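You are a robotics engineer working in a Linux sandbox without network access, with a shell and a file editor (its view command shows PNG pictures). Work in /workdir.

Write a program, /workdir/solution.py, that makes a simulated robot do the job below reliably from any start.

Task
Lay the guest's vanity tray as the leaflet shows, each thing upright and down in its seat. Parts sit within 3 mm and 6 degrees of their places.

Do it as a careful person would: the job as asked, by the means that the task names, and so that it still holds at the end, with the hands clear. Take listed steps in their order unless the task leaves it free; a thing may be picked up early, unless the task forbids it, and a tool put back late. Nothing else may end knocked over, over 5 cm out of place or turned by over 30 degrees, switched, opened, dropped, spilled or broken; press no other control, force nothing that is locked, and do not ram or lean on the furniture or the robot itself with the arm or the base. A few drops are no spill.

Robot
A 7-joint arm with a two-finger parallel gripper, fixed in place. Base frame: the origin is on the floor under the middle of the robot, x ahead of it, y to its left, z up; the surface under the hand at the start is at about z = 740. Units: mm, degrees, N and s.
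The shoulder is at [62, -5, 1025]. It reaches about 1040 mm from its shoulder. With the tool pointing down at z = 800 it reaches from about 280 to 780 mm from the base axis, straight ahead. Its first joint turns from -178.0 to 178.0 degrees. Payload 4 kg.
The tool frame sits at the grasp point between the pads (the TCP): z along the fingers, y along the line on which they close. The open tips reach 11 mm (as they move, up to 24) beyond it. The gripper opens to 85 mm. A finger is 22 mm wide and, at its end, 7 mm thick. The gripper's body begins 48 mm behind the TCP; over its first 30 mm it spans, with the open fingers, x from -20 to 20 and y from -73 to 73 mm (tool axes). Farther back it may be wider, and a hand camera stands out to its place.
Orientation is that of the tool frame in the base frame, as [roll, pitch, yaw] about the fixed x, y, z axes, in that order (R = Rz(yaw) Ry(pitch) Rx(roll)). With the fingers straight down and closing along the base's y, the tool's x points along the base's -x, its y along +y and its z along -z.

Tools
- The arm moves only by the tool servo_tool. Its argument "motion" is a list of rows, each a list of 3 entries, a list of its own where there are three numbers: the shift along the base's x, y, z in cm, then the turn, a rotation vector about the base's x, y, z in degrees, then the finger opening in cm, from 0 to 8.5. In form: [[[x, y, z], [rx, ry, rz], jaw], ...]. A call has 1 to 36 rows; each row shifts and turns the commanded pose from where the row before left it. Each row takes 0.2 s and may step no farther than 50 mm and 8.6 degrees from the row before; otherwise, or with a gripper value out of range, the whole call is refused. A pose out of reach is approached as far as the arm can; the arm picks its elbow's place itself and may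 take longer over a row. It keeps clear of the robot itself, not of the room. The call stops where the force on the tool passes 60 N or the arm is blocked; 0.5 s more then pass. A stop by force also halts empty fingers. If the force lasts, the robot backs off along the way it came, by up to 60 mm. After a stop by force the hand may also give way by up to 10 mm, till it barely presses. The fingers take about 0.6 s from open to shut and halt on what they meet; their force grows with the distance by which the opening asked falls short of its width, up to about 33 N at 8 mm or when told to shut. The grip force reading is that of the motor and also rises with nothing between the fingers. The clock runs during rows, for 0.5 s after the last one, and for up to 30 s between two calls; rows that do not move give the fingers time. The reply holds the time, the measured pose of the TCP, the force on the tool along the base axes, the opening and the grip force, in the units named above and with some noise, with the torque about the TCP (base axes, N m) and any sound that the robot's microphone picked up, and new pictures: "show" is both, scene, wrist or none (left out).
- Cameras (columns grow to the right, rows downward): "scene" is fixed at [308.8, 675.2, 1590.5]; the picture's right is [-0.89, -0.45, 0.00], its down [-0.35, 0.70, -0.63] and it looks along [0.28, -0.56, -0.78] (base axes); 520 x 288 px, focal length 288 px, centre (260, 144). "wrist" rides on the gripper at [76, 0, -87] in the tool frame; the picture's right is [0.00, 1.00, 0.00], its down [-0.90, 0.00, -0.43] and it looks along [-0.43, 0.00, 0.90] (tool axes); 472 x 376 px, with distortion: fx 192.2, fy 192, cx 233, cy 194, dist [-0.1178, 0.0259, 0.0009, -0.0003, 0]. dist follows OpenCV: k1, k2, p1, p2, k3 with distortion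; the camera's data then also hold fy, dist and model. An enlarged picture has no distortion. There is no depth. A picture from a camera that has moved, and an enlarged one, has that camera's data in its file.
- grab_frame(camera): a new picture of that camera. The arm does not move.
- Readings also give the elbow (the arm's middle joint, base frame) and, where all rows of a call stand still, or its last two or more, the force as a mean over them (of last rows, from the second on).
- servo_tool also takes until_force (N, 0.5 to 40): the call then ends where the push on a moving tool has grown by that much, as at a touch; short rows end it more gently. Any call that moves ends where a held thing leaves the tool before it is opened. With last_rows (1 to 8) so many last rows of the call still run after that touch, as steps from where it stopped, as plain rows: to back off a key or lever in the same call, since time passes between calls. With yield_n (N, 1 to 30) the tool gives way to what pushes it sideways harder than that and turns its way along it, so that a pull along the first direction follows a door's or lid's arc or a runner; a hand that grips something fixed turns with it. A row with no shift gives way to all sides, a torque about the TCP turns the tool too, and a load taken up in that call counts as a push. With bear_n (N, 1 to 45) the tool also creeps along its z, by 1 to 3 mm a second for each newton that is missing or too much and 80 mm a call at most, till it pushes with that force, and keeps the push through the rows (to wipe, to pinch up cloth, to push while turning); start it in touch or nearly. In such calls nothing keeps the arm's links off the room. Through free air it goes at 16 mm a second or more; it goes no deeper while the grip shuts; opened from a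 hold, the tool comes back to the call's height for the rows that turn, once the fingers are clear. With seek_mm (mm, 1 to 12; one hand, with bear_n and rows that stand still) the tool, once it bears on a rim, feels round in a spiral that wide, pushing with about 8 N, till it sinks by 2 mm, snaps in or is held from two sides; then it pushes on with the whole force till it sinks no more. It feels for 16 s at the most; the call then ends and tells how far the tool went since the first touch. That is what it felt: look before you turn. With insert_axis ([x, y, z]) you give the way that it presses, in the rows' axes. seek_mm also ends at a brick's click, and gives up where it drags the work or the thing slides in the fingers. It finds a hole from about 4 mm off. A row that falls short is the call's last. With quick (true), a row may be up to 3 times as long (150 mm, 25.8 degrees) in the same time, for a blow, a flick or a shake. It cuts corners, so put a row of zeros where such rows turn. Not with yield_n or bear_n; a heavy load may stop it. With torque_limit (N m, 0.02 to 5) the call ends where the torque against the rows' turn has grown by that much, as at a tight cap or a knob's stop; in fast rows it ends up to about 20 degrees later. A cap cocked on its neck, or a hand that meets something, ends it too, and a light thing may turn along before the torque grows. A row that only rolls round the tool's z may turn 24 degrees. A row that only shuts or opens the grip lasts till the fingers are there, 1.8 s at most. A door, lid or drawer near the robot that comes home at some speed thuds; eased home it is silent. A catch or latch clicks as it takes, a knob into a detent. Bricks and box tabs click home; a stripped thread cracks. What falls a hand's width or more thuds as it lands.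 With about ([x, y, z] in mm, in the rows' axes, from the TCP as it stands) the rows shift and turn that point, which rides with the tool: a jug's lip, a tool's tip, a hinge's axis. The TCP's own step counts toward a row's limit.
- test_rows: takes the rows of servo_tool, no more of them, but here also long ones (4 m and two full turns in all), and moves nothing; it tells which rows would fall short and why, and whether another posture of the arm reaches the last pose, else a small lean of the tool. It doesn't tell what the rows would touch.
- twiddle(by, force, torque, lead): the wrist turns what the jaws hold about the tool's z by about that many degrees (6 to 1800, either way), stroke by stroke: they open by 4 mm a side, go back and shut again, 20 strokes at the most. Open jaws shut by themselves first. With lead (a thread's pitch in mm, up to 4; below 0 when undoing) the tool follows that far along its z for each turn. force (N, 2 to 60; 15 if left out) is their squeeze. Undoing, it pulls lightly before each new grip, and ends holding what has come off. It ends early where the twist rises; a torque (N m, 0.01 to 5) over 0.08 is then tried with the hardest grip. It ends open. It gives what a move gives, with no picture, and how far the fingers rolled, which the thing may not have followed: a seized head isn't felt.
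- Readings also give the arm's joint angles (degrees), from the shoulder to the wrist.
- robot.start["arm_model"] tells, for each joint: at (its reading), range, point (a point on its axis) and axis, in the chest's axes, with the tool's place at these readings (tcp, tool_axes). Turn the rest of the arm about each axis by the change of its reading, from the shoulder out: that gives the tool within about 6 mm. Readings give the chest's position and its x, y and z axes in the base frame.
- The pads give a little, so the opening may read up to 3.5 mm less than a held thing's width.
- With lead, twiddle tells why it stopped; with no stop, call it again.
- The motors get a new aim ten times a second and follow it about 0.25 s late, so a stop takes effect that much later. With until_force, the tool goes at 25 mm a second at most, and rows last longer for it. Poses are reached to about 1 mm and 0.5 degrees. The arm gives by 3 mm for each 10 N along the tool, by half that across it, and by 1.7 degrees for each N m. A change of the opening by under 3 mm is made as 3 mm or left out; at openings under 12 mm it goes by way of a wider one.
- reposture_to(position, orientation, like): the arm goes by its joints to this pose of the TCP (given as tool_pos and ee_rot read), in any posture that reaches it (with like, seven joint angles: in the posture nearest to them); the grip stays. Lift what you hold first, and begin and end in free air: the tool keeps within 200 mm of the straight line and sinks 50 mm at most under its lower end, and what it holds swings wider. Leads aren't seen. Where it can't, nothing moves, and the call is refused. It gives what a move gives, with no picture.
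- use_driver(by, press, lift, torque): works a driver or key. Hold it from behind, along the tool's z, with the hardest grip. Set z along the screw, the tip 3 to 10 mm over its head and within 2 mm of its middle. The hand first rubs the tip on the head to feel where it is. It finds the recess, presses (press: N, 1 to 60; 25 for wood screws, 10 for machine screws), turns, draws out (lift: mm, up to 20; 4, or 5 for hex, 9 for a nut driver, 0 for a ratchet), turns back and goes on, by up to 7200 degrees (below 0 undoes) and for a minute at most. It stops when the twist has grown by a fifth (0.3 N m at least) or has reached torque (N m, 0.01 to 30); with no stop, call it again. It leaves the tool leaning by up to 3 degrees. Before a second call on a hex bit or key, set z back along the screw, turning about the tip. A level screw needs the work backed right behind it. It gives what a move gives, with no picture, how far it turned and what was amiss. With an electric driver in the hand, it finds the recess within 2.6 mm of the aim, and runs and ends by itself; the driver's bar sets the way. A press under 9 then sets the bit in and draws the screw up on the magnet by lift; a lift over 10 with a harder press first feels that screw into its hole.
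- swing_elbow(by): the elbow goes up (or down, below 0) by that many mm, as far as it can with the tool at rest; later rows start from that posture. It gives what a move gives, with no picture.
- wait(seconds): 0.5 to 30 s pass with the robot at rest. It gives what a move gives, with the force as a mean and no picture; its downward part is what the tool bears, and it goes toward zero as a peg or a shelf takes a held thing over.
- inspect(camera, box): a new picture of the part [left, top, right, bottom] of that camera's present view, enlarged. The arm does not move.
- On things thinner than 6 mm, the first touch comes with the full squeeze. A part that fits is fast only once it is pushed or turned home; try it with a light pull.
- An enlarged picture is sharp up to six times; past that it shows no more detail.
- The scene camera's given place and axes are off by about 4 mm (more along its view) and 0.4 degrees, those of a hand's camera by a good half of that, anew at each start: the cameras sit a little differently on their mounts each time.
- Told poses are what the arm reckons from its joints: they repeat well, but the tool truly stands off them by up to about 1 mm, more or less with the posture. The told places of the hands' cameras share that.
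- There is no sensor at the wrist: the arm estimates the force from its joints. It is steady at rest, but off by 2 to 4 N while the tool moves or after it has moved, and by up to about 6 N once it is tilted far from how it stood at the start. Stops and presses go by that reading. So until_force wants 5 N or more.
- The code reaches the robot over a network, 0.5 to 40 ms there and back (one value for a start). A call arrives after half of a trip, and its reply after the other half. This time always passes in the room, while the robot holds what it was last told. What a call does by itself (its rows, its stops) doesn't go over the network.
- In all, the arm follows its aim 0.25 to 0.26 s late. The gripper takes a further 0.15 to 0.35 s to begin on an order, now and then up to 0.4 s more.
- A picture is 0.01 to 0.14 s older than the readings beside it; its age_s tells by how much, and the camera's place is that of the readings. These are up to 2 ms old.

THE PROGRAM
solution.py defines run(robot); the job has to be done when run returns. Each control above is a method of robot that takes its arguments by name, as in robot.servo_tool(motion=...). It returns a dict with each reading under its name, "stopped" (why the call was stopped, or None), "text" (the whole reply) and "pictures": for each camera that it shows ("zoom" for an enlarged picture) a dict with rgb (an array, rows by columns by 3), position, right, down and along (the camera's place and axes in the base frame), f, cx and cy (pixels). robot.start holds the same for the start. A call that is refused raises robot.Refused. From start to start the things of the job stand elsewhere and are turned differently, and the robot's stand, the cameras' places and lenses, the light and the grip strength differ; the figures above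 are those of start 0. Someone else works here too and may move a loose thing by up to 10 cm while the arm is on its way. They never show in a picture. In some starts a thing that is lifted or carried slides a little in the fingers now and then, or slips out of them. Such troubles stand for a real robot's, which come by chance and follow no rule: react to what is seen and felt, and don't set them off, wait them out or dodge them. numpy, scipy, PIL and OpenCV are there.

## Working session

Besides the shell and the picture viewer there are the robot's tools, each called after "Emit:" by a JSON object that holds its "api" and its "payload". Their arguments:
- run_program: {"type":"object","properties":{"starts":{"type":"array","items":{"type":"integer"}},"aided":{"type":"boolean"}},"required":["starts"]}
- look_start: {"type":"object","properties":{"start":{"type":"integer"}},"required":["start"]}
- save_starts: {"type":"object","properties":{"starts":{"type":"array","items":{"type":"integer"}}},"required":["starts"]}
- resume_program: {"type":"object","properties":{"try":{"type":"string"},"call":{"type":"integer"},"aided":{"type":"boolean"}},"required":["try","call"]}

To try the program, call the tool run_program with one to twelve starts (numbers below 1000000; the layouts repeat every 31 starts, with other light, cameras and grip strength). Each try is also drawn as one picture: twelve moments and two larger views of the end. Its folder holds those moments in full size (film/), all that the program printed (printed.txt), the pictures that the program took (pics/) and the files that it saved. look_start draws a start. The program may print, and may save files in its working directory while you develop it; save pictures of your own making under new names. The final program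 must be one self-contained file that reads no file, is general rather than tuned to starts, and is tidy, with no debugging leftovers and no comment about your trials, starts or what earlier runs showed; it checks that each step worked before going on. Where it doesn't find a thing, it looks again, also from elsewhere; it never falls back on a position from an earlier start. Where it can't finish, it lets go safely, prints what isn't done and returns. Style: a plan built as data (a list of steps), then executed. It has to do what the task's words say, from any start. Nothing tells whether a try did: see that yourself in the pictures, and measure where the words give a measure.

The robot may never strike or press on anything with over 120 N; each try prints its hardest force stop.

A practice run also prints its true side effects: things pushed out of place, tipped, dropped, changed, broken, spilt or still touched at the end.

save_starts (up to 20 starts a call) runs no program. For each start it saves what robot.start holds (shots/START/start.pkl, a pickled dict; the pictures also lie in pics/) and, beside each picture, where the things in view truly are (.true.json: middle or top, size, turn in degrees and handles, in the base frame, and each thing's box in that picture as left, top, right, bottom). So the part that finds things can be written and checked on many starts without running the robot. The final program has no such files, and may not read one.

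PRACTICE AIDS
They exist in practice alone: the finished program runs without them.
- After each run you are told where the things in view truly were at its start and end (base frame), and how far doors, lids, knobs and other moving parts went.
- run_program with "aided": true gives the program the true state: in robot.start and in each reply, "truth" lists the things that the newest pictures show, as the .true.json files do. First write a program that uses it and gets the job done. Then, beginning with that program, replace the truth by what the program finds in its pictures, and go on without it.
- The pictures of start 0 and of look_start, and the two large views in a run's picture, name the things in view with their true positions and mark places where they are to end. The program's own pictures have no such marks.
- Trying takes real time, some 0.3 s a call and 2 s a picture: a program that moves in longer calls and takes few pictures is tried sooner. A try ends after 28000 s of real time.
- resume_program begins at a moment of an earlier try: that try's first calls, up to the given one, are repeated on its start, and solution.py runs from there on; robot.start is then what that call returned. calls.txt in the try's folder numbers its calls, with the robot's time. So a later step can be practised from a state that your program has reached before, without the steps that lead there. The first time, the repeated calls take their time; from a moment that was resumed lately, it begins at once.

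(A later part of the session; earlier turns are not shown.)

```bash
cd /workdir; cat dev/m3*.py
```

```text
# ---------------------------------------------------------------- seeing

# Log brightness, log red/green and log green/blue relative to the table top: mean and Cholesky factor.
COLOURS = {
    "table": ((0, 0, 0), (0.15, 0, 0.013, -0.003, 0.001, 0.017)),
    "slate": ((-0.63, -0.1, -0.18), (0.2, 0, 0.016, -0.001, 0.005, 0.02)),
    "wood": ((-0.3, 0.1, 0.19), (0.27, -0.021, 0.023, -0.039, 0.038, 0.037)),
    "brown": ((-0.92, 0.19, 0.08), (0.389, -0.021, 0.067, -0.048, 0.076, 0.033)),
    "teal": ((-1.1, -0.82, -0.17), (0.376, 0.201, 0.196, 0.001, 0.003, 0.03)),
    "yellow": ((0.05, -0.01, 0.09), (0.232, -0.002, 0.016, -0.007, 0.007, 0.023)),
    "pink": ((-0.49, 0.26, -0.2), (0.249, -0.006, 0.053, 0.001, -0.011, 0.032)),
    "pale": ((-0.25, -0.06, -0.1), (0.33, 0.001, 0.016, -0.006, 0.008, 0.021)),
    "paper": ((0.24, -0.055, -0.118), (0.11, 0, 0.016, 0, 0.005, 0.018)),
    "black": ((-1.6, -0.05, -0.07), (0.25, 0, 0.03, 0, 0, 0.05)),
}


def colour_densities(tones):
    densities = []
    for mean, factor in COLOURS.values():
        lower = np.zeros((3, 3))
        lower[np.tril_indices(3)] = factor
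        square = np.sum(((tones - np.float32(mean)) @ np.linalg.inv(lower).T.astype(np.float32)) ** 2, -1)
        densities.append((1 + square / 5) ** -4 / np.float32(np.linalg.det(lower)))
    return np.stack(densities, -1)


def hidden_from(eye, points, things):
    """Which points are behind things, given as {name: pose}."""
    hidden = np.zeros(len(points), bool)
    for name, place in things.items():
        back = inverse(place)
        for solid in THINGS[name].solids:
            hidden |= solid.hides(carry(back, eye), carry(back, points), 1.2)
    return hidden


class Camera:
    """What has been learnt about a camera: how it is off its told place, and its tint."""

    def __init__(self, name, first):
        self.name, self.lens = name, first
        self.offset = np.eye(4)
        self.tint = None


class Picture:
    """An undistorted picture, with the hand's pose and opening when it was taken."""

    def __init__(self, camera, data, hand, opening):
        self.camera, self.rgb, self.hand, self.opening = camera, data["rgb"], hand, opening
        axes = np.stack([data["right"], data["down"], data["along"]], 1)
        self.told = pose(data["position"], Rotation.from_matrix(axes).as_matrix())
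        self.f, self.centre = data["f"], np.array([data["cx"], data["cy"]]) - 0.5
        self.size = np.array(self.rgb.shape[1::-1], float)

    @property
    def eye(self):
        return self.told @ self.camera.offset

    def project(self, points):
        p = carry(inverse(self.eye), points)
        return self.centre + self.f * p[..., :2] / np.maximum(p[..., 2:], 1.0)

    def on_level(self, pixels, z):
        """Where the rays of these pixels come down to height z."""
        flat_rays = (np.asarray(pixels, float) - self.centre) / self.f
        rays = np.concatenate([flat_rays, np.ones_like(flat_rays[..., :1])], -1) @ self.eye[:3, :3].T
        return self.eye[:3, 3] + rays * (z - self.eye[2, 3]) / np.minimum(rays[..., 2:], -1e-3)

    def inside(self, pixels, border=0):
        return np.all((pixels >= border) & (pixels <= self.size - 1 - border), -1)

    def scale(self, point):
        """Pixels to the millimetre at this point."""
        return self.f / max(carry(inverse(self.eye), point)[2], 1.0)

    def hidden(self, points, others):
        """Which points are behind the hand or behind other things."""
        eye, back = self.eye[:3, 3], inverse(self.hand)
        fingers = [solid.hides(carry(back, eye), carry(back, points), 1.2) for solid in hand_solids(self.opening)]
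        return hidden_from(eye, points, others) | np.any(fingers, 0)

    def outlines(self, solids, place):
        return [cv2.convexHull(self.project(carry(place, solid.hull)).astype(np.float32))[:, 0] for solid in solids]

    def cover(self, solids, place):
        mask = np.zeros(self.rgb.shape[:2], np.uint8)
        for outline in self.outlines(solids, place):
            cv2.fillConvexPoly(mask, np.round(np.clip(outline, -5000, 5000)).astype(np.int32), 1)
        return mask > 0

    @cached_property
    def slopes(self):
        """The picture's slopes along its columns and rows, in units of its grain."""
        smooth = cv2.GaussianBlur(self.rgb.astype(np.float32), (0, 0), 0.8)
        slopes = [cv2.Sobel(smooth, cv2.CV_32F, *d, scale=1 / 8) for d in ((1, 0), (0, 1))]
        grain = max(float(np.median(np.linalg.norm(slopes[0], axis=2))), 0.8)
        return [slope / grain for slope in slopes]

    @cached_property
    def colours(self):
        """For each pixel, the odds of each colour."""
        logs = np.log(cv2.GaussianBlur(self.rgb.astype(np.float32), (0, 0), 0.8) + 8)
        tones = np.stack([logs.mean(2), logs[..., 0] - logs[..., 1], logs[..., 1] - logs[..., 2]], -1)
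        if self.camera.tint is None:
            self.camera.tint = self.table_tint(tones)
        some = tones[::8, ::8].reshape(-1, 3)
        zeros = [np.float32([level, *self.camera.tint]) for level in np.arange(4.5, 6.3, 0.08)]
        zero = max(zeros, key=lambda z: np.log(colour_densities(some - z).sum(-1) + 30).sum())
        densities = colour_densities(tones - zero)
        return densities / (densities.sum(-1, keepdims=True) + 0.3)

    def table_tint(self, tones):
        """The hue of the commonest bright tone within the arm's reach ahead."""
        rows, columns = np.mgrid[0:tones.shape[0]:5, 0:tones.shape[1]:5]
        ground = self.on_level(np.stack([columns, rows], -1), TABLE_Z)
        tones = tones[rows, columns][(ground[..., 0] > 420) & (np.hypot(ground[..., 0], ground[..., 1]) < 950)]
        tones = tones[tones[:, 0] > np.percentile(tones[:, 0], 45)]
        near = np.exp(-np.sum(((tones[::10, None] - tones) / [0.25, 0.025, 0.04]) ** 2, 2))
        weight = near[near.sum(1).argmax()]
        return (weight @ tones / weight.sum())[1:]

    def odds(self, colour):
        return self.colours[..., list(COLOURS).index(colour)]

    def votes(self, name):
        """For each pixel, how much its colour speaks for (above 0) or against this thing."""
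        return self.colours @ np.float32([THINGS[name].colours.get(colour, -1) for colour in COLOURS])

    def ridges(self, pixels, normals, reach, count):
        """The strongest edges across each pixel's normal: their offsets and strengths from 0 to 1."""
        steps = np.arange(-reach - 1, reach + 1.1, 0.5 if reach < 12 else 1.0)
        along = normals[:, ::-1] * [1, -1]
        gx = gy = 0
        for side in (-2, 0, 2):
            grid = ((pixels + side * along)[:, None] + steps[:, None] * normals[:, None]).astype(np.float32)
            gx = gx + cv2.remap(self.slopes[0], grid, None, cv2.INTER_LINEAR) / 3
            gy = gy + cv2.remap(self.slopes[1], grid, None, cv2.INTER_LINEAR) / 3
        nx, ny = normals[:, 0, None, None], normals[:, 1, None, None]
        across, askew = np.linalg.norm(gx * nx + gy * ny, axis=2), np.linalg.norm(gx * ny - gy * nx, axis=2)
        before, here, after = across[:, :-2], across[:, 1:-1], across[:, 2:]
        strength = np.maximum(here - 1.5 * askew[:, 1:-1] - 1, 0) * (here >= before) * (here > after)
        offset = steps[1:-1] + (steps[1] - steps[0]) / 2 * (before - after) / np.minimum(before - 2 * here + after, -1e-6)
        best = np.argsort(-strength, axis=1)[:, :count]
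        strength = np.take_along_axis(strength, best, 1)
        return np.take_along_axis(offset, best, 1) * (strength > 0), strength / (strength + 3)

    def edges(self, name, place, others):
        """The thing's visible edge points: in space, in the picture, and their normals there."""
        thing = THINGS[name]
        eye = carry(inverse(place), self.eye[:3, 3])
        step = np.clip(thing.radius / 25, 1.5, 4)
        points, tangents, probes = map(np.vstack, zip(*(solid.edges(eye, step) for solid in thing.solids)))
        probes = probes + 0.35 * unit(eye - probes)
        seen = ~np.any([solid.hides(eye, probes, -0.45 * solid.rounding) for solid in thing.solids], 0)
        points, tangents = carry(place, points[seen]), tangents[seen] @ place[:3, :3].T
        pixels = self.project(points)
        run = self.project(points + tangents) - pixels
        seen = self.inside(pixels, 5) & ~self.hidden(points + 2 * unit(self.eye[:3, 3] - points), others)
        seen &= np.linalg.norm(run, axis=1) > 0.25 * self.scale(place[:3, 3])
        return points[seen], pixels[seen], unit(run[seen])[:, ::-1] * [1, -1]


@dataclass
class Fit:
    pose: np.ndarray
    quality: float = 0.0    # the share of the thing's visible edges that the pictures bear out
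    score: float = 0.0      # how closely they do
    count: int = 0          # the number of edge points


def fit_edges(pictures, name, guess, spread, others, frame=None):
    """Moves a thing from `guess` till its edges meet those of the pictures.

    `spread` tells how far the guess may be off: along x, y, z and about them, in `frame` if one is given.
    """
    spread = np.array(spread, float)
    if frame is None:
        frame = pose(carry(guess, THINGS[name].middle))
    others = {other: place for other, place in others.items() if other != name}
    random = np.random.default_rng(0)

    def moved(u):
        return frame @ pose(u[:3] * spread[:3], turn(*(u[3:] * spread[3:]))) @ inverse(frame) @ guess

    u = np.zeros(6)
    for scatter, starts in ((1.0, 160), (0.3, 50), (0.0, 1), (0.0, 1)):
        slopes, offsets, strengths = [], [], []
        for picture in pictures:
            points, pixels, normals = picture.edges(name, moved(u), others)
            if len(points) < 8:
                continue
            if starts > 1 and len(points) > 260:
                some = np.linspace(0, len(points) - 1, 260).astype(int)
                points, pixels, normals = points[some], pixels[some], normals[some]
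            local = carry(inverse(moved(u)), points)
            slope = np.stack([np.sum((picture.project(carry(moved(u + 0.01 * e), local)) - pixels) * normals, 1) * 100
                              for e in np.eye(6)], 1)
            reach = min(2.5 * scatter * np.linalg.norm(slope, axis=1).max(), 90) + 4
            offset, strength = picture.ridges(pixels, normals, round(reach), 10 if starts > 1 else 3)
            slopes.append(slope)
            offsets.append(np.pad(offset, ((0, 0), (0, 10 - offset.shape[1]))))
            strengths.append(np.pad(strength, ((0, 0), (0, 10 - offset.shape[1]))))
        if not slopes:
            return Fit(guess)
        slope, offset, strength = (np.vstack(a).astype(np.float32) for a in (slopes, offsets, strengths))
        change = scatter * random.normal(size=(starts, 6)) * (np.arange(starts) > 0)[:, None]
        widest = max(0.3 * scatter * np.median(np.linalg.norm(slope, axis=1)), 1.3)
        for width in np.geomspace(widest, 1.0 if starts > 1 else 0.8, 8 if starts > 1 else 5):
            shift = (change @ slope.T).astype(np.float32)
            pull = strength * np.exp(-0.5 * ((offset - shift[..., None]) / np.float32(width)) ** 2)
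            weight = pull.max(2)
            target = offset[np.arange(len(offset)), pull.argmax(2)]
            weighted = weight[..., None] * slope * (100 / len(slope) / width ** 2)
            normal = weighted.transpose(0, 2, 1) @ slope + np.eye(6)
            change = np.linalg.solve(normal, (np.sum(weighted * target[..., None], 1) - u)[..., None])[..., 0]
        best = np.argmax(weight.mean(1) - 0.004 * np.sum((u + change) ** 2, 1))
        u = u + change[best]
    enough = min(len(slope) / 40, 1.0)
    return Fit(moved(u), enough * float(np.mean(weight[best] > 0.2)), enough * float(np.mean(weight[best])), len(slope))


def colour_match(pictures, name, place, others):
    """How well the colours at a pose suit the thing, from -1 to 1; 0.5 if too little of it shows to tell."""
    points, votes = carry(place, THINGS[name].core), []
    for picture in pictures:
        pixels = picture.project(points)
        seen = picture.inside(pixels) & ~picture.hidden(points, {other: p for other, p in others.items() if other != name})
        columns, rows = np.round(pixels[seen]).astype(int).T
        votes += list(picture.votes(name)[rows, columns])
    return np.mean(votes) if len(votes) > len(points) / 4 else 0.5


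def match_outlines(picture, name, votes, seed, attitudes):
    """Slides the thing's outline, in each attitude, over the votes round a seed; gives (score, pose) pairs."""
    thing = THINGS[name]
    scale = picture.scale(seed)
    shrink = min(1.0, (50 if thing.radius > 80 else 24) / (thing.radius * scale))
    half = int(2.3 * thing.radius * scale * shrink) + 3
    origin = picture.project(seed) - half / shrink
    patch = cv2.warpAffine(cv2.blur(votes, (int(1 / shrink),) * 2), np.c_[np.eye(2) / shrink, origin], (2 * half + 1,) * 2,
                           flags=cv2.INTER_LINEAR | cv2.WARP_INVERSE_MAP)
    found = []
    for axes in attitudes:
        place = thing.resting(seed[0], seed[1], TABLE_Z + (0 if name == TRAY else 4), axes)
        outlines = [(outline - origin) * shrink for outline in picture.outlines(thing.solids, place)]
        corner = np.floor(np.vstack(outlines).min(0)) - 4
        size = (np.ceil(np.vstack(outlines).max(0)) - corner + 5).astype(int)
        if size.max() >= len(patch):
            continue
        inner = np.zeros(size[::-1], np.uint8)
        for outline in outlines:
            cv2.fillConvexPoly(inner, np.round((outline - corner) * 16).astype(np.int32), 1, shift=4)
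        band = cv2.dilate(inner, np.ones((7, 7))) - inner
        score = (cv2.matchTemplate(patch, inner.astype(np.float32), cv2.TM_CCORR) / inner.sum()
                 - cv2.matchTemplate(np.maximum(patch, 0), band.astype(np.float32), cv2.TM_CCORR) / band.sum())
        _, top, _, where = cv2.minMaxLoc(score)
        middle = carry(place, thing.middle)
        there = picture.on_level(picture.project(middle) + (where - corner) / shrink, middle[2])
        found.append((top, shifted(place, there - middle)))
    return sorted(found, key=lambda pair: -pair[0])


def attitudes_of(name, fallen):
    """The axes in which a thing is looked for: a list for each way that it can lie."""
    thing = THINGS[name]
    if name == LEAFLET:
        return [[turn(0, 0, yaw) @ turn(-29.5, 0, 0) for yaw in range(-150, -29, 6)]]
    spans = {(0, 0, 0): 90 if name == TRAY else max(thing.period, 1)}
    if fallen:
        spans.update(dict.fromkeys(thing.ways, thing.period or 360))
    pitch = 5 if thing.radius > 80 else 12
    return [[turn(0, 0, yaw) @ turn(*way) for yaw in range(0, span, pitch)] for way, span in spans.items()]


def open_votes(picture, name, others):
    """The colour votes for a thing, and the mask of the hand and the other things, where there are none."""
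    masked = picture.cover(hand_solids(picture.opening), picture.hand)
    for other in set(others) - {name, TRAY}:
        masked |= picture.cover(THINGS[other].solids, others[other])
    return np.where(masked, np.float32(-0.1), picture.votes(name)), masked


def spot(picture, name, others, allowed, fallen=False):
    """Looks for a thing all over a picture; gives (merit, pose) pairs, the best first."""
    thing = THINGS[name]
    votes, masked = open_votes(picture, name, others)
    level = TABLE_Z + thing.height / 2
    scale = picture.scale(picture.on_level(picture.size / 2, level))
    if name == LEAFLET:     # its print counts as paper
        votes = cv2.morphologyEx(votes, cv2.MORPH_CLOSE, np.ones((int(35 * scale) * 2 + 1,) * 2))
    blur = min(thing.radius / 4, 12 if name in (TRAY, LEAFLET) else 7) * scale
    heat = cv2.GaussianBlur(sum(picture.odds(c) for c, vote in thing.colours.items() if vote >= 1) * ~masked, (0, 0), blur)
    rows, columns = np.mgrid[0:heat.shape[0]:3, 0:heat.shape[1]:3]
    ground = picture.on_level(np.stack([columns, rows], -1), level)
    heat = heat[rows, columns] * allowed(ground)
    rough = []
    while heat.max() > 0.12 and len(rough) < 18:
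        seed = ground[np.unravel_index(heat.argmax(), heat.shape)]
        heat[np.linalg.norm(ground - seed, axis=-1) < 0.9 * thing.radius] = 0
        rough += match_outlines(picture, name, votes, seed, sum(attitudes_of(name, fallen), []))[:3]
    found = []
    for score, place in sorted(rough, key=lambda pair: -pair[0])[:5 if fallen else 2]:
        if score < 0.05:
            break
        closer = match_outlines(picture, name, votes, carry(place, thing.middle), [place[:3, :3]])
        score, place = closer[0] if closer else (score, place)
        if not allowed(carry(place, thing.middle)):
            continue
        wide = 8 if name in (TRAY, LEAFLET) else 3
        spread = (wide, wide, 2, 0, 0, 4 if thing.period or tilt_of(place) > 10 else 0)
        variants = {TRAY: [flat(0, 0, 0, yaw) for yaw in (0, 90, 180, 270)],
                    LEAFLET: [flat(x, 0, 0) for x in range(-120, 121, 20)]}
        for variant in variants.get(name, [np.eye(4)]):
            fit = fit_edges([picture], name, place @ variant, spread, others)
            sink = 0 if fallen else max(fit.pose[2, 3] - FLOORS["slate"], 0)
            found.append((min(score, 1.0) + fit.quality, shifted(fit.pose, -sink * UP)))
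    return sorted(found, key=lambda pair: -pair[0])


def fit_any_way(pictures, name, guess, others):
    """The best fit of a part that may lie any way near a guess; to lie flat is likelier than to lean."""
    def fitted(places, spread):
        return sorted((fit_edges(pictures, name, place, spread, others) for place in places), key=lambda fit: -fit.score)

    middle, guesses = carry(guess, THINGS[name].middle), []
    for picture in pictures:
        votes = open_votes(picture, name, others)[0]
        for attitudes in attitudes_of(name, True):
            guesses += [place for _, place in match_outlines(picture, name, votes, middle, attitudes)[:1]]
    lying = fitted(guesses, (5, 5, 3, 0, 0, 8))
    leaning = fitted([guess] + [fit.pose for fit in lying[:4]], (5, 5, 6, 10, 10, 10))[0]
    leaning = fit_edges(pictures, name, leaning.pose, (3, 3, 3, 6, 6, 3), others)
    return lying[0] if lying and lying[0].score > leaning.score - 0.06 else leaning


def mouth_first(pictures, name, place, others):
    """The pose of a hollow part, with its ends swapped if its mouth shows better at the other one."""
    ends = [place, place @ THINGS[name].flip]
    fits = [fit_edges(pictures, name, end, (1, 1, 1, 0, 0, 1), others) for end in ends]
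    return ends[np.argmax([fit.count * (fit.score - 0.25) for fit in fits])]


def tidied(name, place):
    """Of the poses that look the same, the most upright; a round thing is spun till its x is level."""
    thing = THINGS[name]
    if place[2, 2] < 0 and len(thing.solids) == 1 and thing.solids[0].hole is None:
        place = place @ thing.flip
    return place if thing.period else place @ flat(0, 0, 0, -np.degrees(np.arctan2(place[2, 0], place[2, 1])))


def free_spots(pictures):
    """Points on the table or on a parts tray with bare floor round them, each with the points where that floor ends."""
    spots = []
    for colour in ("table", "slate"):
        xs, ys = np.mgrid[250:850:5, -650:800:5]
        ground = np.stack([xs, ys, np.full(xs.shape, FLOORS[colour])], -1)
        bare = np.zeros(ground.shape[:2], bool)
        for picture in pictures:
            edges = cv2.dilate(np.linalg.norm(np.dstack(picture.slopes), axis=2), np.ones((5, 5))) > 7
            odds = picture.odds(colour) * ~edges * ~picture.cover(hand_solids(picture.opening), picture.hand)
            bare |= cv2.remap(odds, picture.project(ground).astype(np.float32), None, cv2.INTER_LINEAR) > 0.5
        clearance = 5 * cv2.distanceTransform(np.pad(bare, 1).astype(np.uint8), cv2.DIST_L2, 5)[1:-1, 1:-1]
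        border = ground[(clearance > 0) & (clearance < 6)]
        clearance[np.abs(np.linalg.norm(ground[..., :2], axis=-1) - 570) > 140] = 0
        while clearance.max() > (55 if len(spots) > 1 else 40):
            middle = ground[np.unravel_index(clearance.argmax(), clearance.shape)]
            spots.append((middle, border[np.linalg.norm(border - middle, axis=1) < 120]))
            clearance[np.linalg.norm(ground - middle, axis=-1) < 100] = 0
    return spots


def table_outline(picture, known):
    """The table top's outline in the base frame, grown by what this picture shows of it."""
    top = cv2.morphologyEx((picture.odds("table") > 0.6).astype(np.uint8), cv2.MORPH_OPEN, np.ones((13, 13)))
    rows, columns = np.nonzero(top)
    ground = picture.on_level(np.stack([columns, rows], 1), TABLE_Z)[:, :2]
    ground = np.vstack([known, ground[(ground[:, 0] > 250) & (np.linalg.norm(ground, axis=1) < 1100)]])
    return cv2.convexHull(ground.astype(np.float32))[:, 0] if len(ground) else known


def inset(outline, points):
    """How far points lie within a convex outline."""
    inward = unit(np.roll(outline, -1, 0) - outline)[:, ::-1] * [-1, 1]
    return np.min(points[..., :2] @ inward.T - np.sum(outline * inward, 1), -1, initial=1000)


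def calibrate(pictures, tray, others):
    """Finds how the hand's camera sits on its mount from views of the tray; gives the tray's pose."""
    camera = pictures[0].camera
    for spread in ((4, 4, 3, 0.5, 0.5, 1.5), (1, 1, 1, 0.3, 0.3, 0.5)):
        sights = []
        for picture in pictures:
            fit = fit_edges([picture], TRAY, tray, spread, others)
            if fit.quality < 0.45:
                raise Mishap("the tray does not show where it was")
            points = picture.edges(TRAY, fit.pose, others)[0][::10]
            sights.append((picture, carry(inverse(fit.pose), points), picture.project(points)))

        def misfit(u):
            camera.offset = pose(u[:3], turn(*u[3:6]))
            place = flat(u[6], u[7], TABLE_Z + u[8], u[9])
            errors = [(picture.project(carry(place, points)) - pixels).ravel() / np.sqrt(len(points))
                      for picture, points, pixels in sights]
            return np.concatenate(errors + [0.3 * u[:3] / 3, 0.3 * u[3:6] / 0.3, [0.3 * u[8] / 0.5]])

        solution = least_squares(misfit, [0, 0, 0, 0, 0, 0, *tray[:2, 3], 0, yaw_of(tray)]).x
        if np.linalg.norm(misfit(solution)) > 6:
            camera.offset = np.eye(4)
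            raise Mishap("the views of the tray disagree")
        tray = flat(solution[6], solution[7], TABLE_Z, solution[9])
    return tray
```

```bash
cd /workdir; cat dev/m5*.py
```

```text
# ---------------------------------------------------------------- knowing what stands where

SURVEY = [(520, azimuth) for azimuth in (-20, 10, 40)]
WIDER_SURVEY = [(600, -35), (600, 55), (400, 55), (400, 10), (400, -35), (650, 10)]
LEAFLET_SURVEY = [(680, 10, 70), (680, -15, 70), (680, 35, 70)]
WIDE_BOX = [63, 40, 403, 310]
FOUND, FAINT = 1.2, 1.0     # the merit from which a thing counts as spotted, at once and as a last resort
WRONG_COLOUR = -0.6         # the colour match below which a thing is not there


def ahead(points):
    return (points[..., 0] > 500) & (np.linalg.norm(points[..., :2], axis=-1) < 1250)


class World:
    """The poses of the things, and the looks that keep them up to date."""

    def __init__(self, robot, arm):
        self.robot, self.arm = robot, arm
        self.scene, self.wrist = (Camera(name, robot.start["pictures"][name]) for name in ("scene", "wrist"))
        self.mount = inverse(arm.hand) @ self.picture_of(self.wrist, self.wrist.lens).told
        self.table = np.zeros((0, 2))   # the table top's outline
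        self.places = {}        # name: pose
        self.laid = {}          # name: pose in the tray's frame, of the parts that are in their seats
        self.vague = set()      # parts that have fallen or sit askew, and are yet to be measured
        self.spots = []         # free, level places to set a part down
        self.tried = []         # points where a part has been set down
        self.bumps = []         # points where a finger met something unseen
        self.ledges = {}        # name: the height below which the fingers pinch something else along with that part

    def note(self, name, place):
        self.places[name] = place
        if name == TRAY:
            self.places.update({part: place @ local for part, local in self.laid.items()})

    def middle_of(self, name):
        return carry(self.places[name], THINGS[name].middle)

    def stands(self, name):
        """Whether a part is known to stand upright on the table or on a tray's floor."""
        return name not in self.vague and tilt_of(self.places[name]) < 1 and self.places[name][2, 3] < TABLE_Z + 8

    def has_seat(self, step):
        """Whether what a part goes into is in its place."""
        return step.base == TRAY or step.base in self.laid

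    def seat_of(self, step, yaw=0.0):
        return self.places[step.base] @ flat(*step.seat, yaw)

    def room(self, points, but=()):
        """How far points are from the floor and from the known things but some."""
        floor, gaps = FLOORS["slate"], [np.linalg.norm(points - bump, axis=1) - 5 for bump in self.bumps]
        for name, place in self.places.items():
            thing, local = THINGS[name], carry(inverse(place), points)
            beyond = np.linalg.norm(local - thing.middle, axis=1).min() - thing.radius
            if name in STEPS and beyond < 5:
                floor = np.clip(carry(place, thing.hull)[:, 2].min(), TABLE_Z, floor)
            if name not in but and beyond < 60:
                gaps += [solid.distance(local) - (20 if name == LEAFLET else 0) for solid in thing.solids]
        return np.min(gaps + [points[:, 2] - floor], 0)

    def neighbours(self, name):
        """The parts within a finger's reach of this one that have nothing in them, the nearest first."""
        hull, gaps = carry(self.places[name], THINGS[name].hull), {}
        for other in set(STEPS) & set(self.places) - {name} - {STEPS[part].base for part in self.laid}:
            local = carry(inverse(self.places[other]), hull)
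            gaps[other] = min(solid.distance(local).min() for solid in THINGS[other].solids)
        return sorted((other for other in gaps if gaps[other] < 40), key=gaps.get)

    # -------- pictures

    def picture_of(self, camera, data):
        return Picture(camera, data, self.arm.hand, self.arm.opening)

    def zoom(self, camera, box):
        return self.picture_of(camera, self.robot.inspect(camera=camera.name, box=box)["pictures"]["zoom"])

    def look_at(self, points, margin=30.0):
        """A picture from the hand that takes in these points."""
        lens, local = self.wrist.lens, carry(inverse(self.arm.hand @ self.mount), points)
        depth = np.maximum(local[:, 2:], 30)
        pixels = np.vstack([[lens["cx"], lens["cy"]] + lens["f"] * (local[:, :2] + m) / depth for m in (-margin, margin)])
        size = np.array(lens["rgb"].shape[1::-1])
        half = size * np.clip((np.ptp(pixels, axis=0) / size).max(), 0.36, 0.74) / 2
        middle = np.clip((pixels.min(0) + pixels.max(0)) / 2, half + 20, size - half - 20)
        return self.zoom(self.wrist, [int(v) for v in (*(middle - half), *(middle + half))])

    def look_at_thing(self, name, margin=30.0):
        return self.look_at(carry(self.places[name], THINGS[name].hull), margin)

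    def view_from(self, radius, azimuth, lean=20):
        self.arm.withdraw()
        self.arm.go(pose(turn(0, 0, azimuth) @ [radius, 0, 1020], tool_axes(azimuth, lean)), 45, within_mm=10)
        picture = self.zoom(self.wrist, WIDE_BOX)
        self.table = table_outline(picture, self.table)
        return picture

    def views_of(self, name, twists, margin, slants=(0,)):
        """Pictures of a thing from several sides, beginning with the nearest; a slant makes the view flatter."""
        self.arm.withdraw()
        middle, pictures = self.middle_of(name), []
        outward = turn(0, 0, bearing(pose(middle)))
        for turned in sorted(twists, reverse=bool(twist(self.arm.hand) > 0)):
            for slant, lean in product(slants, range(0, 51, 5)):
                axes = outward @ turn(0, -lean, 0) @ tool_axes(turned)
                back, lens = -axes @ turn(0, -slant, 0) @ self.mount[:3, 2], axes @ self.mount[:3, 3]
                hand = pose(middle + back * (TRAVEL_Z + lens[2] - middle[2]) / back[2] - lens, axes)
                if in_reach(hand) and self.room(carry(hand, hand_points(85)[0])).min() > 15:
                    self.arm.go(hand, within_mm=10)
                    pictures.append(self.look_at_thing(name, margin))
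                    break
        if len(pictures) < 2:
            raise Mishap(f"the {name} cannot be viewed from two sides")
        return pictures

    # -------- searching

    def spot_all(self, pictures, names, fallen=False, allowed=None, least=FOUND):
        """Finds those of these things that are missing, the surest first, so that no two take the same place."""
        def best(name):
            found = [pair for picture in pictures for pair in spot(
                picture, name, self.places, allowed or (lambda points: inset(self.table, points) > 8), fallen)]
            return max(found, key=lambda pair: pair[0], default=(0.0, None))

        first = {name: best(name) for name in names if name not in self.places}
        for rank, name in enumerate(sorted(first, key=lambda name: -first[name][0])):
            merit, place = best(name) if rank else first[name]
            if merit > least:
                self.note(name, place)

    def search(self, pictures, names, fallen):
        """Looks for things in the pictures, and from elsewhere for those that do not show."""
        self.spot_all(pictures, names, fallen)
        for view in WIDER_SURVEY:
            if set(names) - set(self.places):
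                pictures = pictures + [self.view_from(*view)]
                self.spot_all(pictures[-1:], names, fallen)
        self.spot_all(pictures, names, fallen, least=FAINT)

    def survey(self):
        """Finds the table, the leaflet, the tray and the parts, and learns how the hand's camera sits."""
        self.places = {}
        picture = self.picture_of(self.scene, self.scene.lens)
        self.table = table_outline(picture, self.table)
        self.spot_all([picture], [LEAFLET], allowed=ahead)
        pictures = [self.view_from(*view) for view in SURVEY]
        for view in LEAFLET_SURVEY:
            if LEAFLET not in self.places:
                self.spot_all([self.view_from(*view)], [LEAFLET], allowed=ahead)
        self.search(pictures, [TRAY] + [step.part for step in PLAN], False)
        if TRAY not in self.places:
            raise Mishap("the tray does not show")
        self.spots = free_spots(pictures)
        self.note(TRAY, calibrate(self.views_of(TRAY, (-80, 0, 80), 15), self.places[TRAY], self.places))

    def take_stock(self):
        """After a mishap, finds out anew where everything is."""
        pictures = [self.view_from(*view) for view in SURVEY]
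        if TRAY not in self.places or not any(self.measure(picture, TRAY, 5) for picture in pictures):
            for name in [TRAY, *self.laid]:
                self.places.pop(name, None)
            self.search(pictures, [TRAY], False)
            if TRAY not in self.places:
                raise Mishap("the tray does not show")
        self.spots = free_spots(pictures)
        for name in set(self.places) - {TRAY, LEAFLET} - set(self.laid) - self.vague:
            nearest = min(pictures, key=lambda p: np.linalg.norm(p.project(self.middle_of(name)) - p.centre))
            if not self.measure(nearest, name, 4):
                del self.places[name]
        self.review([step for step in PLAN if step.part in self.laid or step.part not in self.places])
        missing = [step.part for step in PLAN if step.part not in self.places]
        self.search(pictures, missing, True)
        self.vague.update(missing)

    # -------- measuring

    def measure(self, picture, name, spread):
        """Measures a thing at rest near its known place; tells whether it is there."""
        round_one = not THINGS[name].period and tilt_of(self.places[name]) < 10
        turned = 0 if round_one else min(spread, 50 * spread / THINGS[name].radius)
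        fit = fit_edges([picture], name, self.places[name], (spread, spread, 0, 0, 0, turned), self.places)
        match = colour_match([picture], name, fit.pose, self.places)
        there = match > WRONG_COLOUR and fit.quality > (0.45 if match > 0.15 else 0.7)
        if there:
            self.note(name, fit.pose)
        return there

    def floor_under(self, picture, name):
        """The height of what a part stands on, told by the colour round its foot."""
        place = self.places[name]
        ring = carry(place, Solid.ring(np.add(THINGS[name].solids[0].outline, 5), 3)[0])
        pixels = picture.project(ring[~picture.hidden(ring, self.places)])
        columns, rows = np.round(pixels[picture.inside(pixels)]).astype(int).T
        odds = {colour: picture.odds(colour)[rows, columns].sum() for colour in FLOORS}
        odds["slate"] *= 2
        return FLOORS[max(odds, key=odds.get)] if max(odds.values()) > 3 else place[2, 3]

    def sight(self, name, spread):
        """Looks at a part again, and follows it if it has been moved."""
        picture = self.look_at_thing(name)
        if not self.measure(picture, name, spread):
            before, stood = self.middle_of(name), self.stands(name)
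            del self.places[name]
            picture = self.zoom(self.wrist, WIDE_BOX)
            self.spot_all([picture], [name], not stood, lambda points: np.linalg.norm(points - before, axis=-1) < 140)
            if name not in self.places:
                raise Mishap(f"the {name} is gone from its place")
        if self.stands(name):
            lift = self.floor_under(picture, name) - self.places[name][2, 3]
            if abs(lift) > 0.3:
                self.places[name] = shifted(self.places[name], lift * UP)
                self.measure(picture, name, 3)

    def trace(self, name):
        """Measures, from all sides, a part that may lie any way."""
        thing = THINGS[name]
        pictures = self.views_of(name, (-125, -45, 45, 125), 60)
        fit = fit_any_way(pictures, name, self.places[name], self.places)
        place = fit.pose
        if fit.quality < 0.5 or colour_match(pictures, name, place, self.places) < WRONG_COLOUR:
            del self.places[name]
            raise Mishap(f"the {name} cannot be made out")
        if thing.solids[0].hole is not None:
            if abs(place[2, 2]) < 0.7:
                self.places[name] = place
                along = np.degrees(np.arctan2(place[1, 2], place[0, 2])) - bearing(place)
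                pictures = self.views_of(name, np.clip(wrap(along + np.array([0, 180])), -125, 125), 30, (18, 9, 0))
            place = mouth_first(pictures, name, place, self.places)
        place = tidied(name, place)
        floor = min(FLOORS.values(), key=lambda z: abs(z - place[2, 3]))
        if tilt_of(place) < 3 and abs(floor - place[2, 3]) < 2.5:
            place = thing.resting(*carry(place, thing.middle)[:2], floor, turn(0, 0, yaw_of(place)))
        self.places[name] = place
        self.vague.discard(name)

    def review(self, steps):
        """Views the tray from three sides, and keeps as laid only those of these parts that are down in their seats."""
        pictures = self.views_of(TRAY, (-80, 0, 80), 25)
        spread = (3, 3, 0.7, 0.15, 0.15, 1)
        fits = [fit_edges([picture], TRAY, self.places[TRAY], spread, self.places) for picture in pictures]
        if min(fit.quality for fit in fits) < 0.4:
            raise Mishap("the tray is gone from its place")
        tray = np.mean([fit.pose for fit in fits], 0)
        self.note(TRAY, flat(*tray[:2, 3], TABLE_Z, yaw_of(tray)))
        for picture, fit in zip(pictures, fits):
            picture.told = self.places[TRAY] @ inverse(fit.pose) @ picture.told
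        for step in steps:
            covered = any(other.base == step.part and other.part in self.laid for other in PLAN)
            if not covered and not self.seated(pictures, step):
                self.laid.pop(step.part, None)
                self.vague.add(step.part)

    def seated(self, pictures, step):
        """Notes a part as laid if the pictures show it in its seat, and not rather above it."""
        name, thing = step.part, THINGS[step.part]
        if not self.has_seat(step):
            return False
        seat, turned = self.seat_of(step), 1 if thing.period else 0
        snug = fit_edges(pictures, name, seat, (step.play / 2, step.play / 2, 0, 0, 0, turned), self.places)
        free = fit_edges(pictures, name, shifted(seat, 3 * UP), (3, 3, 4, 4, 4, 2 * turned), self.places)
        if colour_match(pictures, name, snug.pose, self.places) < WRONG_COLOUR or max(snug.quality, free.quality) < 0.5:
            self.places.pop(name, None)
            return False
        raised = carry(free.pose - seat, thing.middle)[2] > 2.5 and free.score > snug.score + 0.1
        self.places[name] = free.pose if raised or snug.quality < 0.5 else snug.pose
        return self.accept(step)

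    def accept(self, step):
        """Notes a part as laid if its measured pose is that of its seat."""
        if not self.has_seat(step):
            return False
        seat, thing = self.seat_of(step), THINGS[step.part]
        off = inverse(seat) @ self.places[step.part]
        x, y, z = carry(off, thing.middle) - thing.middle
        turned = abs(wrap(yaw_of(off), thing.period)) if thing.period else 0
        if np.hypot(x, y) > 2.6 or z > 2.2 or max(tilt_of(off), turned) > 5:
            return False
        self.places[step.part] = seat @ flat(*np.clip([x, y], -step.play, step.play), 0, yaw_of(off))
        self.laid[step.part] = inverse(self.places[TRAY]) @ self.places[step.part]
        self.vague.discard(step.part)
        return True
```

```bash
cd /workdir; cat dev/m6*.py
```

```text
# ---------------------------------------------------------------- choosing a grasp

@dataclass
class Grasp:
    grip: np.ndarray    # the hand's pose in the part's frame
    width: float        # the part's width between the fingers
    opening: float      # the opening on the way down
    target: np.ndarray  # the part's pose when it is let go


def seat_grip(step, heading, lean):
    """The hand's pose in the frame of a part that is to go into its seat."""
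    axes = tool_axes(heading, lean)
    back = min((THINGS[step.part].height - step.tips) / 2, 15)
    height = step.tips + 11 * abs(axes[2, 0]) - back * axes[2, 2]
    return pose(height * UP - (tip_reach(step.width) - back) * axes[:, 2], axes)


def crowding(world, hand, opening, but):
    """The cost of bringing the hand straight down to a pose."""
    if not in_reach(hand) or not in_reach(at_height(hand, TRAVEL_Z)):
        return np.inf
    points, margins = hand_points(opening)
    points = carry(hand, points)
    gap = (world.room(np.vstack([points + rise * UP for rise in (0, 15, 35, 60)]), but) - np.tile(margins, 4)).min()
    return max(6 - gap, 0) + 20 * max(-gap, 0) + abs(twist(hand)) / 60 + max(abs(twist(hand)) - 100, 0) / 10


def best_opening(world, hand, width, but):
    """The cost of taking a part with the hand at this pose, and the opening for it."""
    return min((crowding(world, hand, min(width + extra, 85), but) + (24 - extra) / 5, min(width + extra, 85))
               for extra in (24, 12))


def grasp_for_seat(world, step):
    """The grasp with the most room at both ends, the least lean and the best view of the seat; None if none will do."""
    thing, place = THINGS[step.part], world.places[step.part]
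    headings = (step.across - 90, step.across + 90) if thing.period else range(0, 360, 15)
    seat = world.seat_of(step)
    foot = carry(seat, Solid.ring(thing.solids[0].outline, 8)[0] + (step.depth + 1) * UP)
    screens = {name: p for name, p in world.places.items() if name not in (step.part, step.base)}
    options = []
    for lean in (0, 5, 10, 15, 20, 25, 30, 35, -10, -20):
        takes, puts = [], []
        for heading in headings:
            grip = seat_grip(step, heading, lean)
            takes.append((*best_opening(world, place @ grip, step.width, [step.part]), heading))
            hidden = hidden_from((seat @ grip @ world.mount)[:3, 3], foot, screens).mean()
            puts.append((crowding(world, seat @ grip, step.width + 8, [step.part, step.base]) + 15 * hidden, heading))
        (take_cost, opening, heading), (put_cost, put_heading) = min(takes), min(puts)
        grasp = Grasp(seat_grip(step, heading, lean), step.width, opening, world.seat_of(step, put_heading - heading))
        options.append((take_cost + put_cost + abs(lean) / 3, grasp))
    cost, grasp = min(options, key=lambda pair: pair[0])
    return grasp if cost < 60 else None


def resting_place(world, name, grip, width, tilts):
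    """The cost and the pose of the best free spot for a part in this grip; `tilts` gives each tilt its cost."""
    thing, options = THINGS[name], [(np.inf, None)]
    source = (world.places[name] if name in world.places else world.arm.hand)[:3, 3]
    lean = np.degrees(np.arctan2(grip[2, 0], -grip[2, 2]))
    for (x, y, z), border in world.spots:
        bother = np.hypot(x - source[0], y - source[1]) / 100 + abs(np.hypot(x, y) - 560) / 30
        bother += 4 * sum(np.hypot(x - point[0], y - point[1]) < 60 for point in world.tried)
        if z == TABLE_Z and not thing.period:
            bother += 3 + max(170 - inset(world.table, np.array([x, y])), 0) / 10     # it might roll off
        for tilt, penalty in tilts.items():
            for turned in range(-135, 136, 45) if abs(wrap(lean + tilt)) <= 75 else ():
                axes = tool_axes(bearing(flat(x, y, z)) + turned, lean + tilt) @ grip[:3, :3].T
                target = thing.resting(x, y, z, axes)
                cost = penalty + bother + abs(wrap(lean + tilt)) / 10 + 5 * unit(target[:2, 3]) @ axes[:2, 2]
                cost += 20 * np.any(thing.solids[0].distance(carry(inverse(target), border)) < 5)
                if cost < options[-1][0] and world.room(carry(target, thing.hull) + 15 * UP, [name]).min() > 10:
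                    cost += crowding(world, target @ grip, min(width + 12, 85), [name])
                    if cost < options[-1][0]:
                        options.append((cost, target))
    return options[-1]


def grips_round(thing, headings):
    """Grips on a part from all sides, each with its width, its depth, and the cost of each tilt at release."""
    holds = [(solid, (solid.z0 + solid.z1) / 2) for solid in thing.solids[-2:]]
    holds += [(solid, solid.z1 - 8) for solid in thing.solids if solid.z1 - solid.z0 > 60 and solid.hole is None]
    for (solid, height), heading in product(holds, headings):
        centre, width = height * UP, 2 * np.broadcast_to(solid.outline, 2)[int(heading % 180 == 0)]
        steady = [tilt for tilt in (15, 30, 45, 60) if tilt < 0.75 * thing.tipping(heading)]
        tilts = {0: 0, 90: 45, -90: 45, **{side * tilt: 10 + tilt / 2 for tilt in steady for side in (1, -1)}}
        for lean in range(-180, 180, 15) if width < 82 else ():
            axes = tool_axes(heading, lean)
            body = (thing.hull - centre) @ axes
            behind = -body[(np.abs(body[:, 0]) < 20) & (np.abs(body[:, 1]) > width / 2 - 5), 2].min(initial=0)
            for back in (14, 9, 5, 2, -width / 12):
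                grip = pose(centre - (tip_reach(width) - back) * axes[:, 2], axes)
                fingers = carry(grip, hand_points(width)[0])
                if behind + back < FINGER_LENGTH and all(other is solid or other.distance(fingers).min() > 1
                                                         for other in thing.solids):
                    yield grip, width, back, tilts


def grasp_for_table(world, name):
    """A grasp that takes a part from wherever it lies to a free spot, upright or a step nearer to that."""
    thing, place = THINGS[name], world.places[name]
    takes = []
    for grip, width, back, tilts in grips_round(thing, range(0, 360, 90 if thing.period or tilt_of(place) > 10 else 30)):
        hand = place @ grip
        _, slope, steepness = hand[2, :3]
        if steepness < -0.45 and abs(slope) < 0.65 and lowest_tip(hand, width) > world.ledges.get(name, 0):
            cost, opening = best_opening(world, hand, width, [])
            cost += crowding(world, hand, width, [name]) + (14 - back) + 10 * (1 + steepness) + 150 / width
            takes.append((cost, opening, grip, width, tilts))
    options = [(160, None)]
    for take_cost, opening, grip, width, tilts in sorted(takes, key=lambda take: take[0]):
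        if take_cost < options[-1][0]:
            cost, target = resting_place(world, name, grip, width, tilts)
            if take_cost + cost < options[-1][0]:
                options.append((take_cost + cost, Grasp(grip, width, opening, target)))
    return options[-1][1]


def grasp_by_edges(world, name):
    """A grasp across the long edges of a thin part that lies on its face."""
    place, middle = world.places[name], world.middle_of(name)
    options = [(60, None)]
    for side in (1, -1):
        axes = tool_axes(yaw_of(place) + 90 - 90 * side, side * np.degrees(np.arcsin(place[2, 0])))
        body = (carry(place, THINGS[name].hull) - middle) @ axes
        width = np.ptp(body[:, 1])
        hand = pose(middle + (body[:, 2].max() - 1 - tip_reach(width)) * axes[:, 2], axes)
        cost, opening = best_opening(world, hand, width, [name])
        if cost < options[-1][0]:
            options.append((cost, Grasp(inverse(place) @ hand, width, opening, None)))
    return options[-1][1]


# ---------------------------------------------------------------- the job

THIN = 10.0     # a part thinner than this shows the camera only its edge, and hides how it slides in the fingers


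class Job:
    def __init__(self, robot):
        self.arm = Arm(robot)
        self.world = World(robot, self.arm)
        self.part = None    # the part that was taken last

    def approach(self, name, grasp):
        """Brings the open fingers down round a part, looking again on the way; tells whether it stayed in its place."""
        arm, world, planned = self.arm, self.world, self.world.places[name]
        hand = planned @ grasp.grip
        clear = carry(planned, THINGS[name].hull)[:, 2].max() - lowest_tip(hand, grasp.opening) + 8
        arm.withdraw()
        arm.jaw = grasp.opening
        for rise in (max(TRAVEL_Z - hand[2, 3], clear), clear):
            hand = world.places[name] @ grasp.grip
            arm.go(at_height(hand, hand[2, 3] + rise))
            before = world.middle_of(name)
            world.sight(name, 5)
            change = inverse(planned) @ world.places[name]
            if np.linalg.norm(change[:3, 3]) > 14 or np.linalg.norm(rotvec(change[:3, :3])) > 12:
                return False
        if np.linalg.norm(world.middle_of(name) - before) > 3:
            return False
        hand = world.places[name] @ grasp.grip
        if arm.miss(shifted(hand, clear * UP)) > 2.5:
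            arm.go(shifted(hand, clear * UP), 10)
        if arm.glide(hand, 5, until_force=8) and arm.miss(hand) > 3:
            world.bumps += list(carry(arm.hand, hand_points(arm.opening)[0][:18]))
            world.vague.add(name)
            raise Mishap(f"the fingers met something on the way to the {name}")
        return True

    def take(self, name, grasp):
        """Closes the fingers, which centre and square the part, and checks that they hold it."""
        arm, world = self.arm, self.world
        arm.grip(grasp.width - 10)
        if arm.opening > grasp.width + 2:
            world.ledges[name] = min(lowest_tip(arm.hand, arm.opening) + 6, RIM_Z)
        if not -4.5 < arm.opening - grasp.width <= 2:
            world.vague.add(name)
            raise Mishap(f"the fingers did not close on the {name}")
        off = inverse(world.places.pop(name) @ grasp.grip) @ arm.hand
        self.part, arm.held = name, inverse(grasp.grip @ pose(off[:3, 3] * [1, 0, 1], turn(0, rotvec(off[:3, :3])[1], 0)))
        world.laid.pop(name, None)
        world.bumps, world.ledges = [], {}

    def carry_over(self, goal, least):
        """Carries the held part to at least so far above a pose of the hand, and no higher than it must."""
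        arm = self.arm
        points = np.vstack([carry(arm.held, THINGS[self.part].hull), hand_points(arm.opening)[0]])
        lowest = max(arm.hand[2, 3] + 25, goal[2, 3] + least)
        for z in [lowest, *np.arange(lowest + 8, 1000, 8)]:
            start, end = at_height(arm.aim, z), at_height(goal, z)
            at = arm.way(start, end)[0]
            if all(self.world.room(carry(at(share), points)).min() > 18 for share in np.linspace(0, 1, 40)):
                break
        arm.go(start, 15)
        arm.go(end, 28)

    def let_go(self):
        """Opens the fingers and draws them up clear of the part."""
        arm = self.arm
        place, arm.held = arm.hand @ arm.held, None
        self.world.places[self.part] = place
        arm.grip(arm.opening + 10)
        if arm.opening > arm.jaw + 2:
            arm.grip(arm.opening + 10)
        top = carry(place, THINGS[self.part].hull)[:, 2].max()
        arm.rise_to(arm.hand[2, 3] + top - lowest_tip(arm.hand, arm.opening) + 15, 12)
        arm.jaw = 85.0

    def set_down(self, target):
        """Sets the held part down on a free spot."""
        arm = self.arm
        goal = target @ inverse(arm.held)
        self.world.tried.append(target[:3, 3])
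        try:
            self.carry_over(goal, 25)
            arm.go(shifted(goal, 15 * UP), 12, until_force=10)
        except Mishap:
            self.world.tried += 10 * [target[:3, 3]]
            raise
        arm.press(goal, 6)
        if arm.opening < THIN:
            self.let_sink(goal)
        self.let_go()
        self.world.vague.add(self.part)

    def free_hand(self):
        """Gets rid of what the fingers hold without dropping it, and lifts the hand."""
        arm = self.arm
        if arm.held is not None:
            arm.withdraw()
            grip = inverse(arm.held)
            target = resting_place(self.world, self.part, grip, arm.opening, {0: 0, 90: 45, -90: 45})[1]
            if target is None:
                arm.glide(shifted(arm.aim, (TABLE_Z - arm.aim[2, 3]) * UP), 5, until_force=8)
                self.let_go()
                self.world.vague.add(self.part)
            else:
                self.set_down(target)
        elif arm.hand[2, 3] < TRAVEL_Z - 20:
            arm.grip(max(arm.opening + 10, arm.jaw))
        arm.withdraw()
        arm.jaw = 85.0

    def tip_over(self, step):
        """Changes from a thin part's edges to its faces: the fingers point upward, and it falls onto the lower one."""
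        arm, by_edges = self.arm, self.arm.held
        outward, axes = flat(0, 0, 0, bearing(arm.hand)), tool_axes(-90 if by_edges[1, 2] * by_edges[2, 2] > 0 else 90)
        hanging = outward @ pose((560, 0, 1020), axes)
        arm.rise_to(TRAVEL_Z, 15)
        arm.go(hanging, 28, within_mm=10)
        arm.go(outward @ pose((780, 0, 1100), turn(0, -115, 0) @ axes), 15, within_mm=10)
        arm.held = None
        arm.grip(arm.opening + 8)
        arm.grip(0)
        if arm.opening > step.width / 2:
            arm.held = inverse(pose(tip_reach(step.width) * UP, tool_axes(0))) if arm.opening < THIN else by_edges
        arm.go(hanging, 15, within_mm=10)

    def measure_held(self, picture, taken):
        """Measures how the part sits in the fingers: as it was taken, slid down, or slid and turned."""
        name, hand = self.part, self.arm.hand
        guesses = [(0, (1.2, 0.6, 0.6, 0, 0, 0.3), 0), (4, (3, 0.6, 5, 0, 0, 0.3), 0.03), (8, (4, 1, 6, 1, 6, 1), 0.15)]
        if self.arm.opening < THIN:
            guesses = [(0, (0, 0.6, 0, 0, 0, 0.5), 0)]
        fits = [(fit_edges([picture], name, shifted(hand @ taken, -slid * UP), spread, self.world.places, hand), doubt)
                for slid, spread, doubt in guesses]
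        fit = max(fits, key=lambda pair: pair[0].score - pair[1])[0]
        if fit.quality < 0.4:
            raise Mishap(f"the {name} does not show in the fingers")
        self.arm.held = inverse(hand) @ fit.pose

    def aim(self, step, taken):
        """Measures the held part and the tray in one picture; gives the hand's pose that seats the part."""
        arm, world, thing = self.arm, self.world, THINGS[step.part]
        both = [carry(place, thing.hull) for place in (arm.hand @ arm.held, world.seat_of(step))]
        picture = world.look_at(np.vstack(both), 40)
        self.measure_held(picture, taken)
        world.places[step.part] = arm.hand @ arm.held
        there = world.measure(picture, TRAY, 2) or world.measure(picture, TRAY, 6)
        yaw = yaw_of(inverse(world.seat_of(step)) @ world.places.pop(step.part))
        if not there:
            raise Mishap("the tray is gone from its place")
        return world.seat_of(step, np.round(yaw / thing.period) * thing.period if thing.period else yaw) @ inverse(arm.held)

    def line_up(self, step, taken):
        """Hovers just over the seat till the held part is in line with it; gives the hand's pose that seats the part."""
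        arm, goal = self.arm, self.aim(step, taken)
        for _ in range(3):
            arm.glide(shifted(goal, (step.depth + (10 if step.width < THIN else 5)) * UP), 5, until_force=10)
            goal = self.aim(step, taken)
            if arm.miss(shifted(goal, (arm.hand - goal)[2, 3] * UP)) < 1.2:
                break
        return goal

    def put(self, step, grasp):
        """Brings the held part over its seat, lines it up, and lowers it till it is down."""
        arm, taken = self.arm, self.arm.held
        self.carry_over(grasp.target @ inverse(taken), step.depth + 14)
        for attempt in range(4):
            goal = self.line_up(step, taken)
            tips = carry(goal, hand_points(arm.opening)[0][:18])
            spare = min((rise for rise in np.arange(0, 9, 0.5) if self.world.room(tips + rise * UP).min() > 1), default=9)
            if spare:
                arm.glide(shifted(goal, spare * UP), 2.5, until_force=8)
            else:
                arm.press(goal, 8)
            if (arm.hand - goal)[2, 3] > spare + 2:
                goal = self.aim(step, taken)
                short = (arm.hand - goal)[2, 3] - spare
                if 2 < short < step.depth - 2:
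                    arm.press(shifted(arm.aim, -short * UP), 15)
                elif short > 2 and attempt:
                    arm.feel_in(10)
            short = (arm.hand - goal)[2, 3] - spare
            if short < (step.depth - 3 if step.width < THIN or step.tight or attempt == 3 else 2.2):
                if spare > 2:
                    self.let_sink(goal)
                return
            arm.rise_to(goal[2, 3] + step.depth + 8, 5)
        raise Mishap(f"the {step.part} does not go into its seat")

    def let_sink(self, goal):
        """Lets a part drop the last bit between the fingers, and squares it with a second pinch."""
        arm = self.arm
        seat, width, arm.held = goal @ arm.held, arm.opening, None
        arm.grip(width + 6)
        arm.grip(width - 3)
        arm.held = inverse(arm.hand) @ seat

    def tamp(self, step):
        """Presses a part home with the shut finger tips."""
        arm = self.arm
        arm.grip(0)
        top = carry(self.world.seat_of(step), THINGS[step.part].height * UP)
        goal = shifted(arm.aim, top - carry(arm.aim, tip_reach(0) * UP))
        arm.go(shifted(goal, 10 * UP), 10)
        arm.glide(shifted(goal, 2 * UP), 4, until_force=10)
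        arm.press(shifted(goal, -3 * UP), 40, inward=4)
        arm.rise_to(goal[2, 3] + 15)
        arm.jaw = 85.0

    def centre(self, step, released):
        """Pinches a part that sits off the middle of a roomy seat, and slides it there; tells whether it had to."""
        arm, seat = self.arm, self.world.seat_of(step)
        off = (self.world.places.get(step.part, seat) - seat)[:3, 3]
        if step.play < 2 or abs(off[2]) > 1 or not 1.4 < np.linalg.norm(off) < 5:
            return False
        arm.jaw = step.width + 10
        arm.go(at_height(released, TRAVEL_Z))
        arm.go(shifted(released, 20 * UP), 20)
        arm.glide(released, 5, until_force=8)
        arm.grip(step.width - 3)
        arm.glide(shifted(arm.aim, -off), until_force=8)
        arm.grip(step.width + 10)
        arm.rise_to(released[2, 3] + 25, 12)
        arm.jaw = 85.0
        return True

    def move_aside(self, name):
        """Works a part toward standing upright on a free spot; tells whether there is room to take it."""
        world = self.world
        if name in world.vague:
            world.trace(name)
        on_its_face = STEPS[name].width < THIN and abs(world.places[name][2, 1]) > 0.64
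        grasp = grasp_by_edges(world, name) if on_its_face else grasp_for_table(world, name)
        if grasp and self.approach(name, grasp):
            self.take(name, grasp)
            if on_its_face:
                self.tip_over(STEPS[name])
                self.free_hand()
            else:
                self.set_down(grasp.target)
        elif grasp:
            world.vague.add(name)
        return grasp is not None

    def lay(self, step):
        """Works on a step: stands its part up or makes room for it if need be, seats it, and checks."""
        world, name = self.world, step.part
        for _ in range(8):
            if name not in world.places:
                raise Mishap(f"the {name} does not show")
            if name in world.vague:
                world.trace(name)
                if world.accept(step):
                    return
            grasp = grasp_for_seat(world, step) if world.stands(name) else None
            if grasp is None:
                if not any(self.move_aside(part) for part in [name, *world.neighbours(name)]):
                    world.vague.add(name)
                    raise Mishap(f"there is no room to take the {name}")
            elif self.approach(name, grasp):
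                self.take(name, grasp)
                self.put(step, grasp)
                released = self.arm.aim
                self.let_go()
                if step.tight:
                    self.tamp(step)
                world.laid[name] = inverse(world.places[TRAY]) @ world.places[name]
                world.review([step])
                if self.centre(step, released):
                    world.review([step])
                if name in world.laid:
                    return
        raise Mishap(f"the {name} could not be seated")

    def attempt(self, action, *arguments):
        """Runs an action, and tells whether it went without a mishap."""
        try:
            action(*arguments)
        except (Mishap, self.arm.robot.Refused, LookupError, ValueError, cv2.error) as mishap:
            print(f"Trouble: {mishap}.")
            return False
        return True

    def afresh(self, action):
        """Runs an action with the hand free, a few times if need be; tells whether it worked."""
        return any(self.attempt(self.free_hand) and self.attempt(action) for _ in range(5))


def run(robot):
    job = Job(robot)
    world, tries = job.world, dict.fromkeys(STEPS, 7)
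    ready, checked = job.afresh(world.survey), False
    while ready:
        due = [step for step in PLAN if step.part not in world.laid and world.has_seat(step) and tries[step.part]]
        if due:
            tries[due[0].part] -= 1
            worked = job.attempt(job.lay, due[0])
        elif not checked:
            worked = job.attempt(world.review, [step for step in PLAN if step.part in world.laid])
        else:
            break
        ready, checked = worked or job.afresh(world.take_stock), not due
    job.afresh(job.arm.park)
    undone = [step.part for step in PLAN if step.part not in world.laid]
    print(f"Not laid: {', '.join(undone)}." if undone else "The tray is laid.")
```

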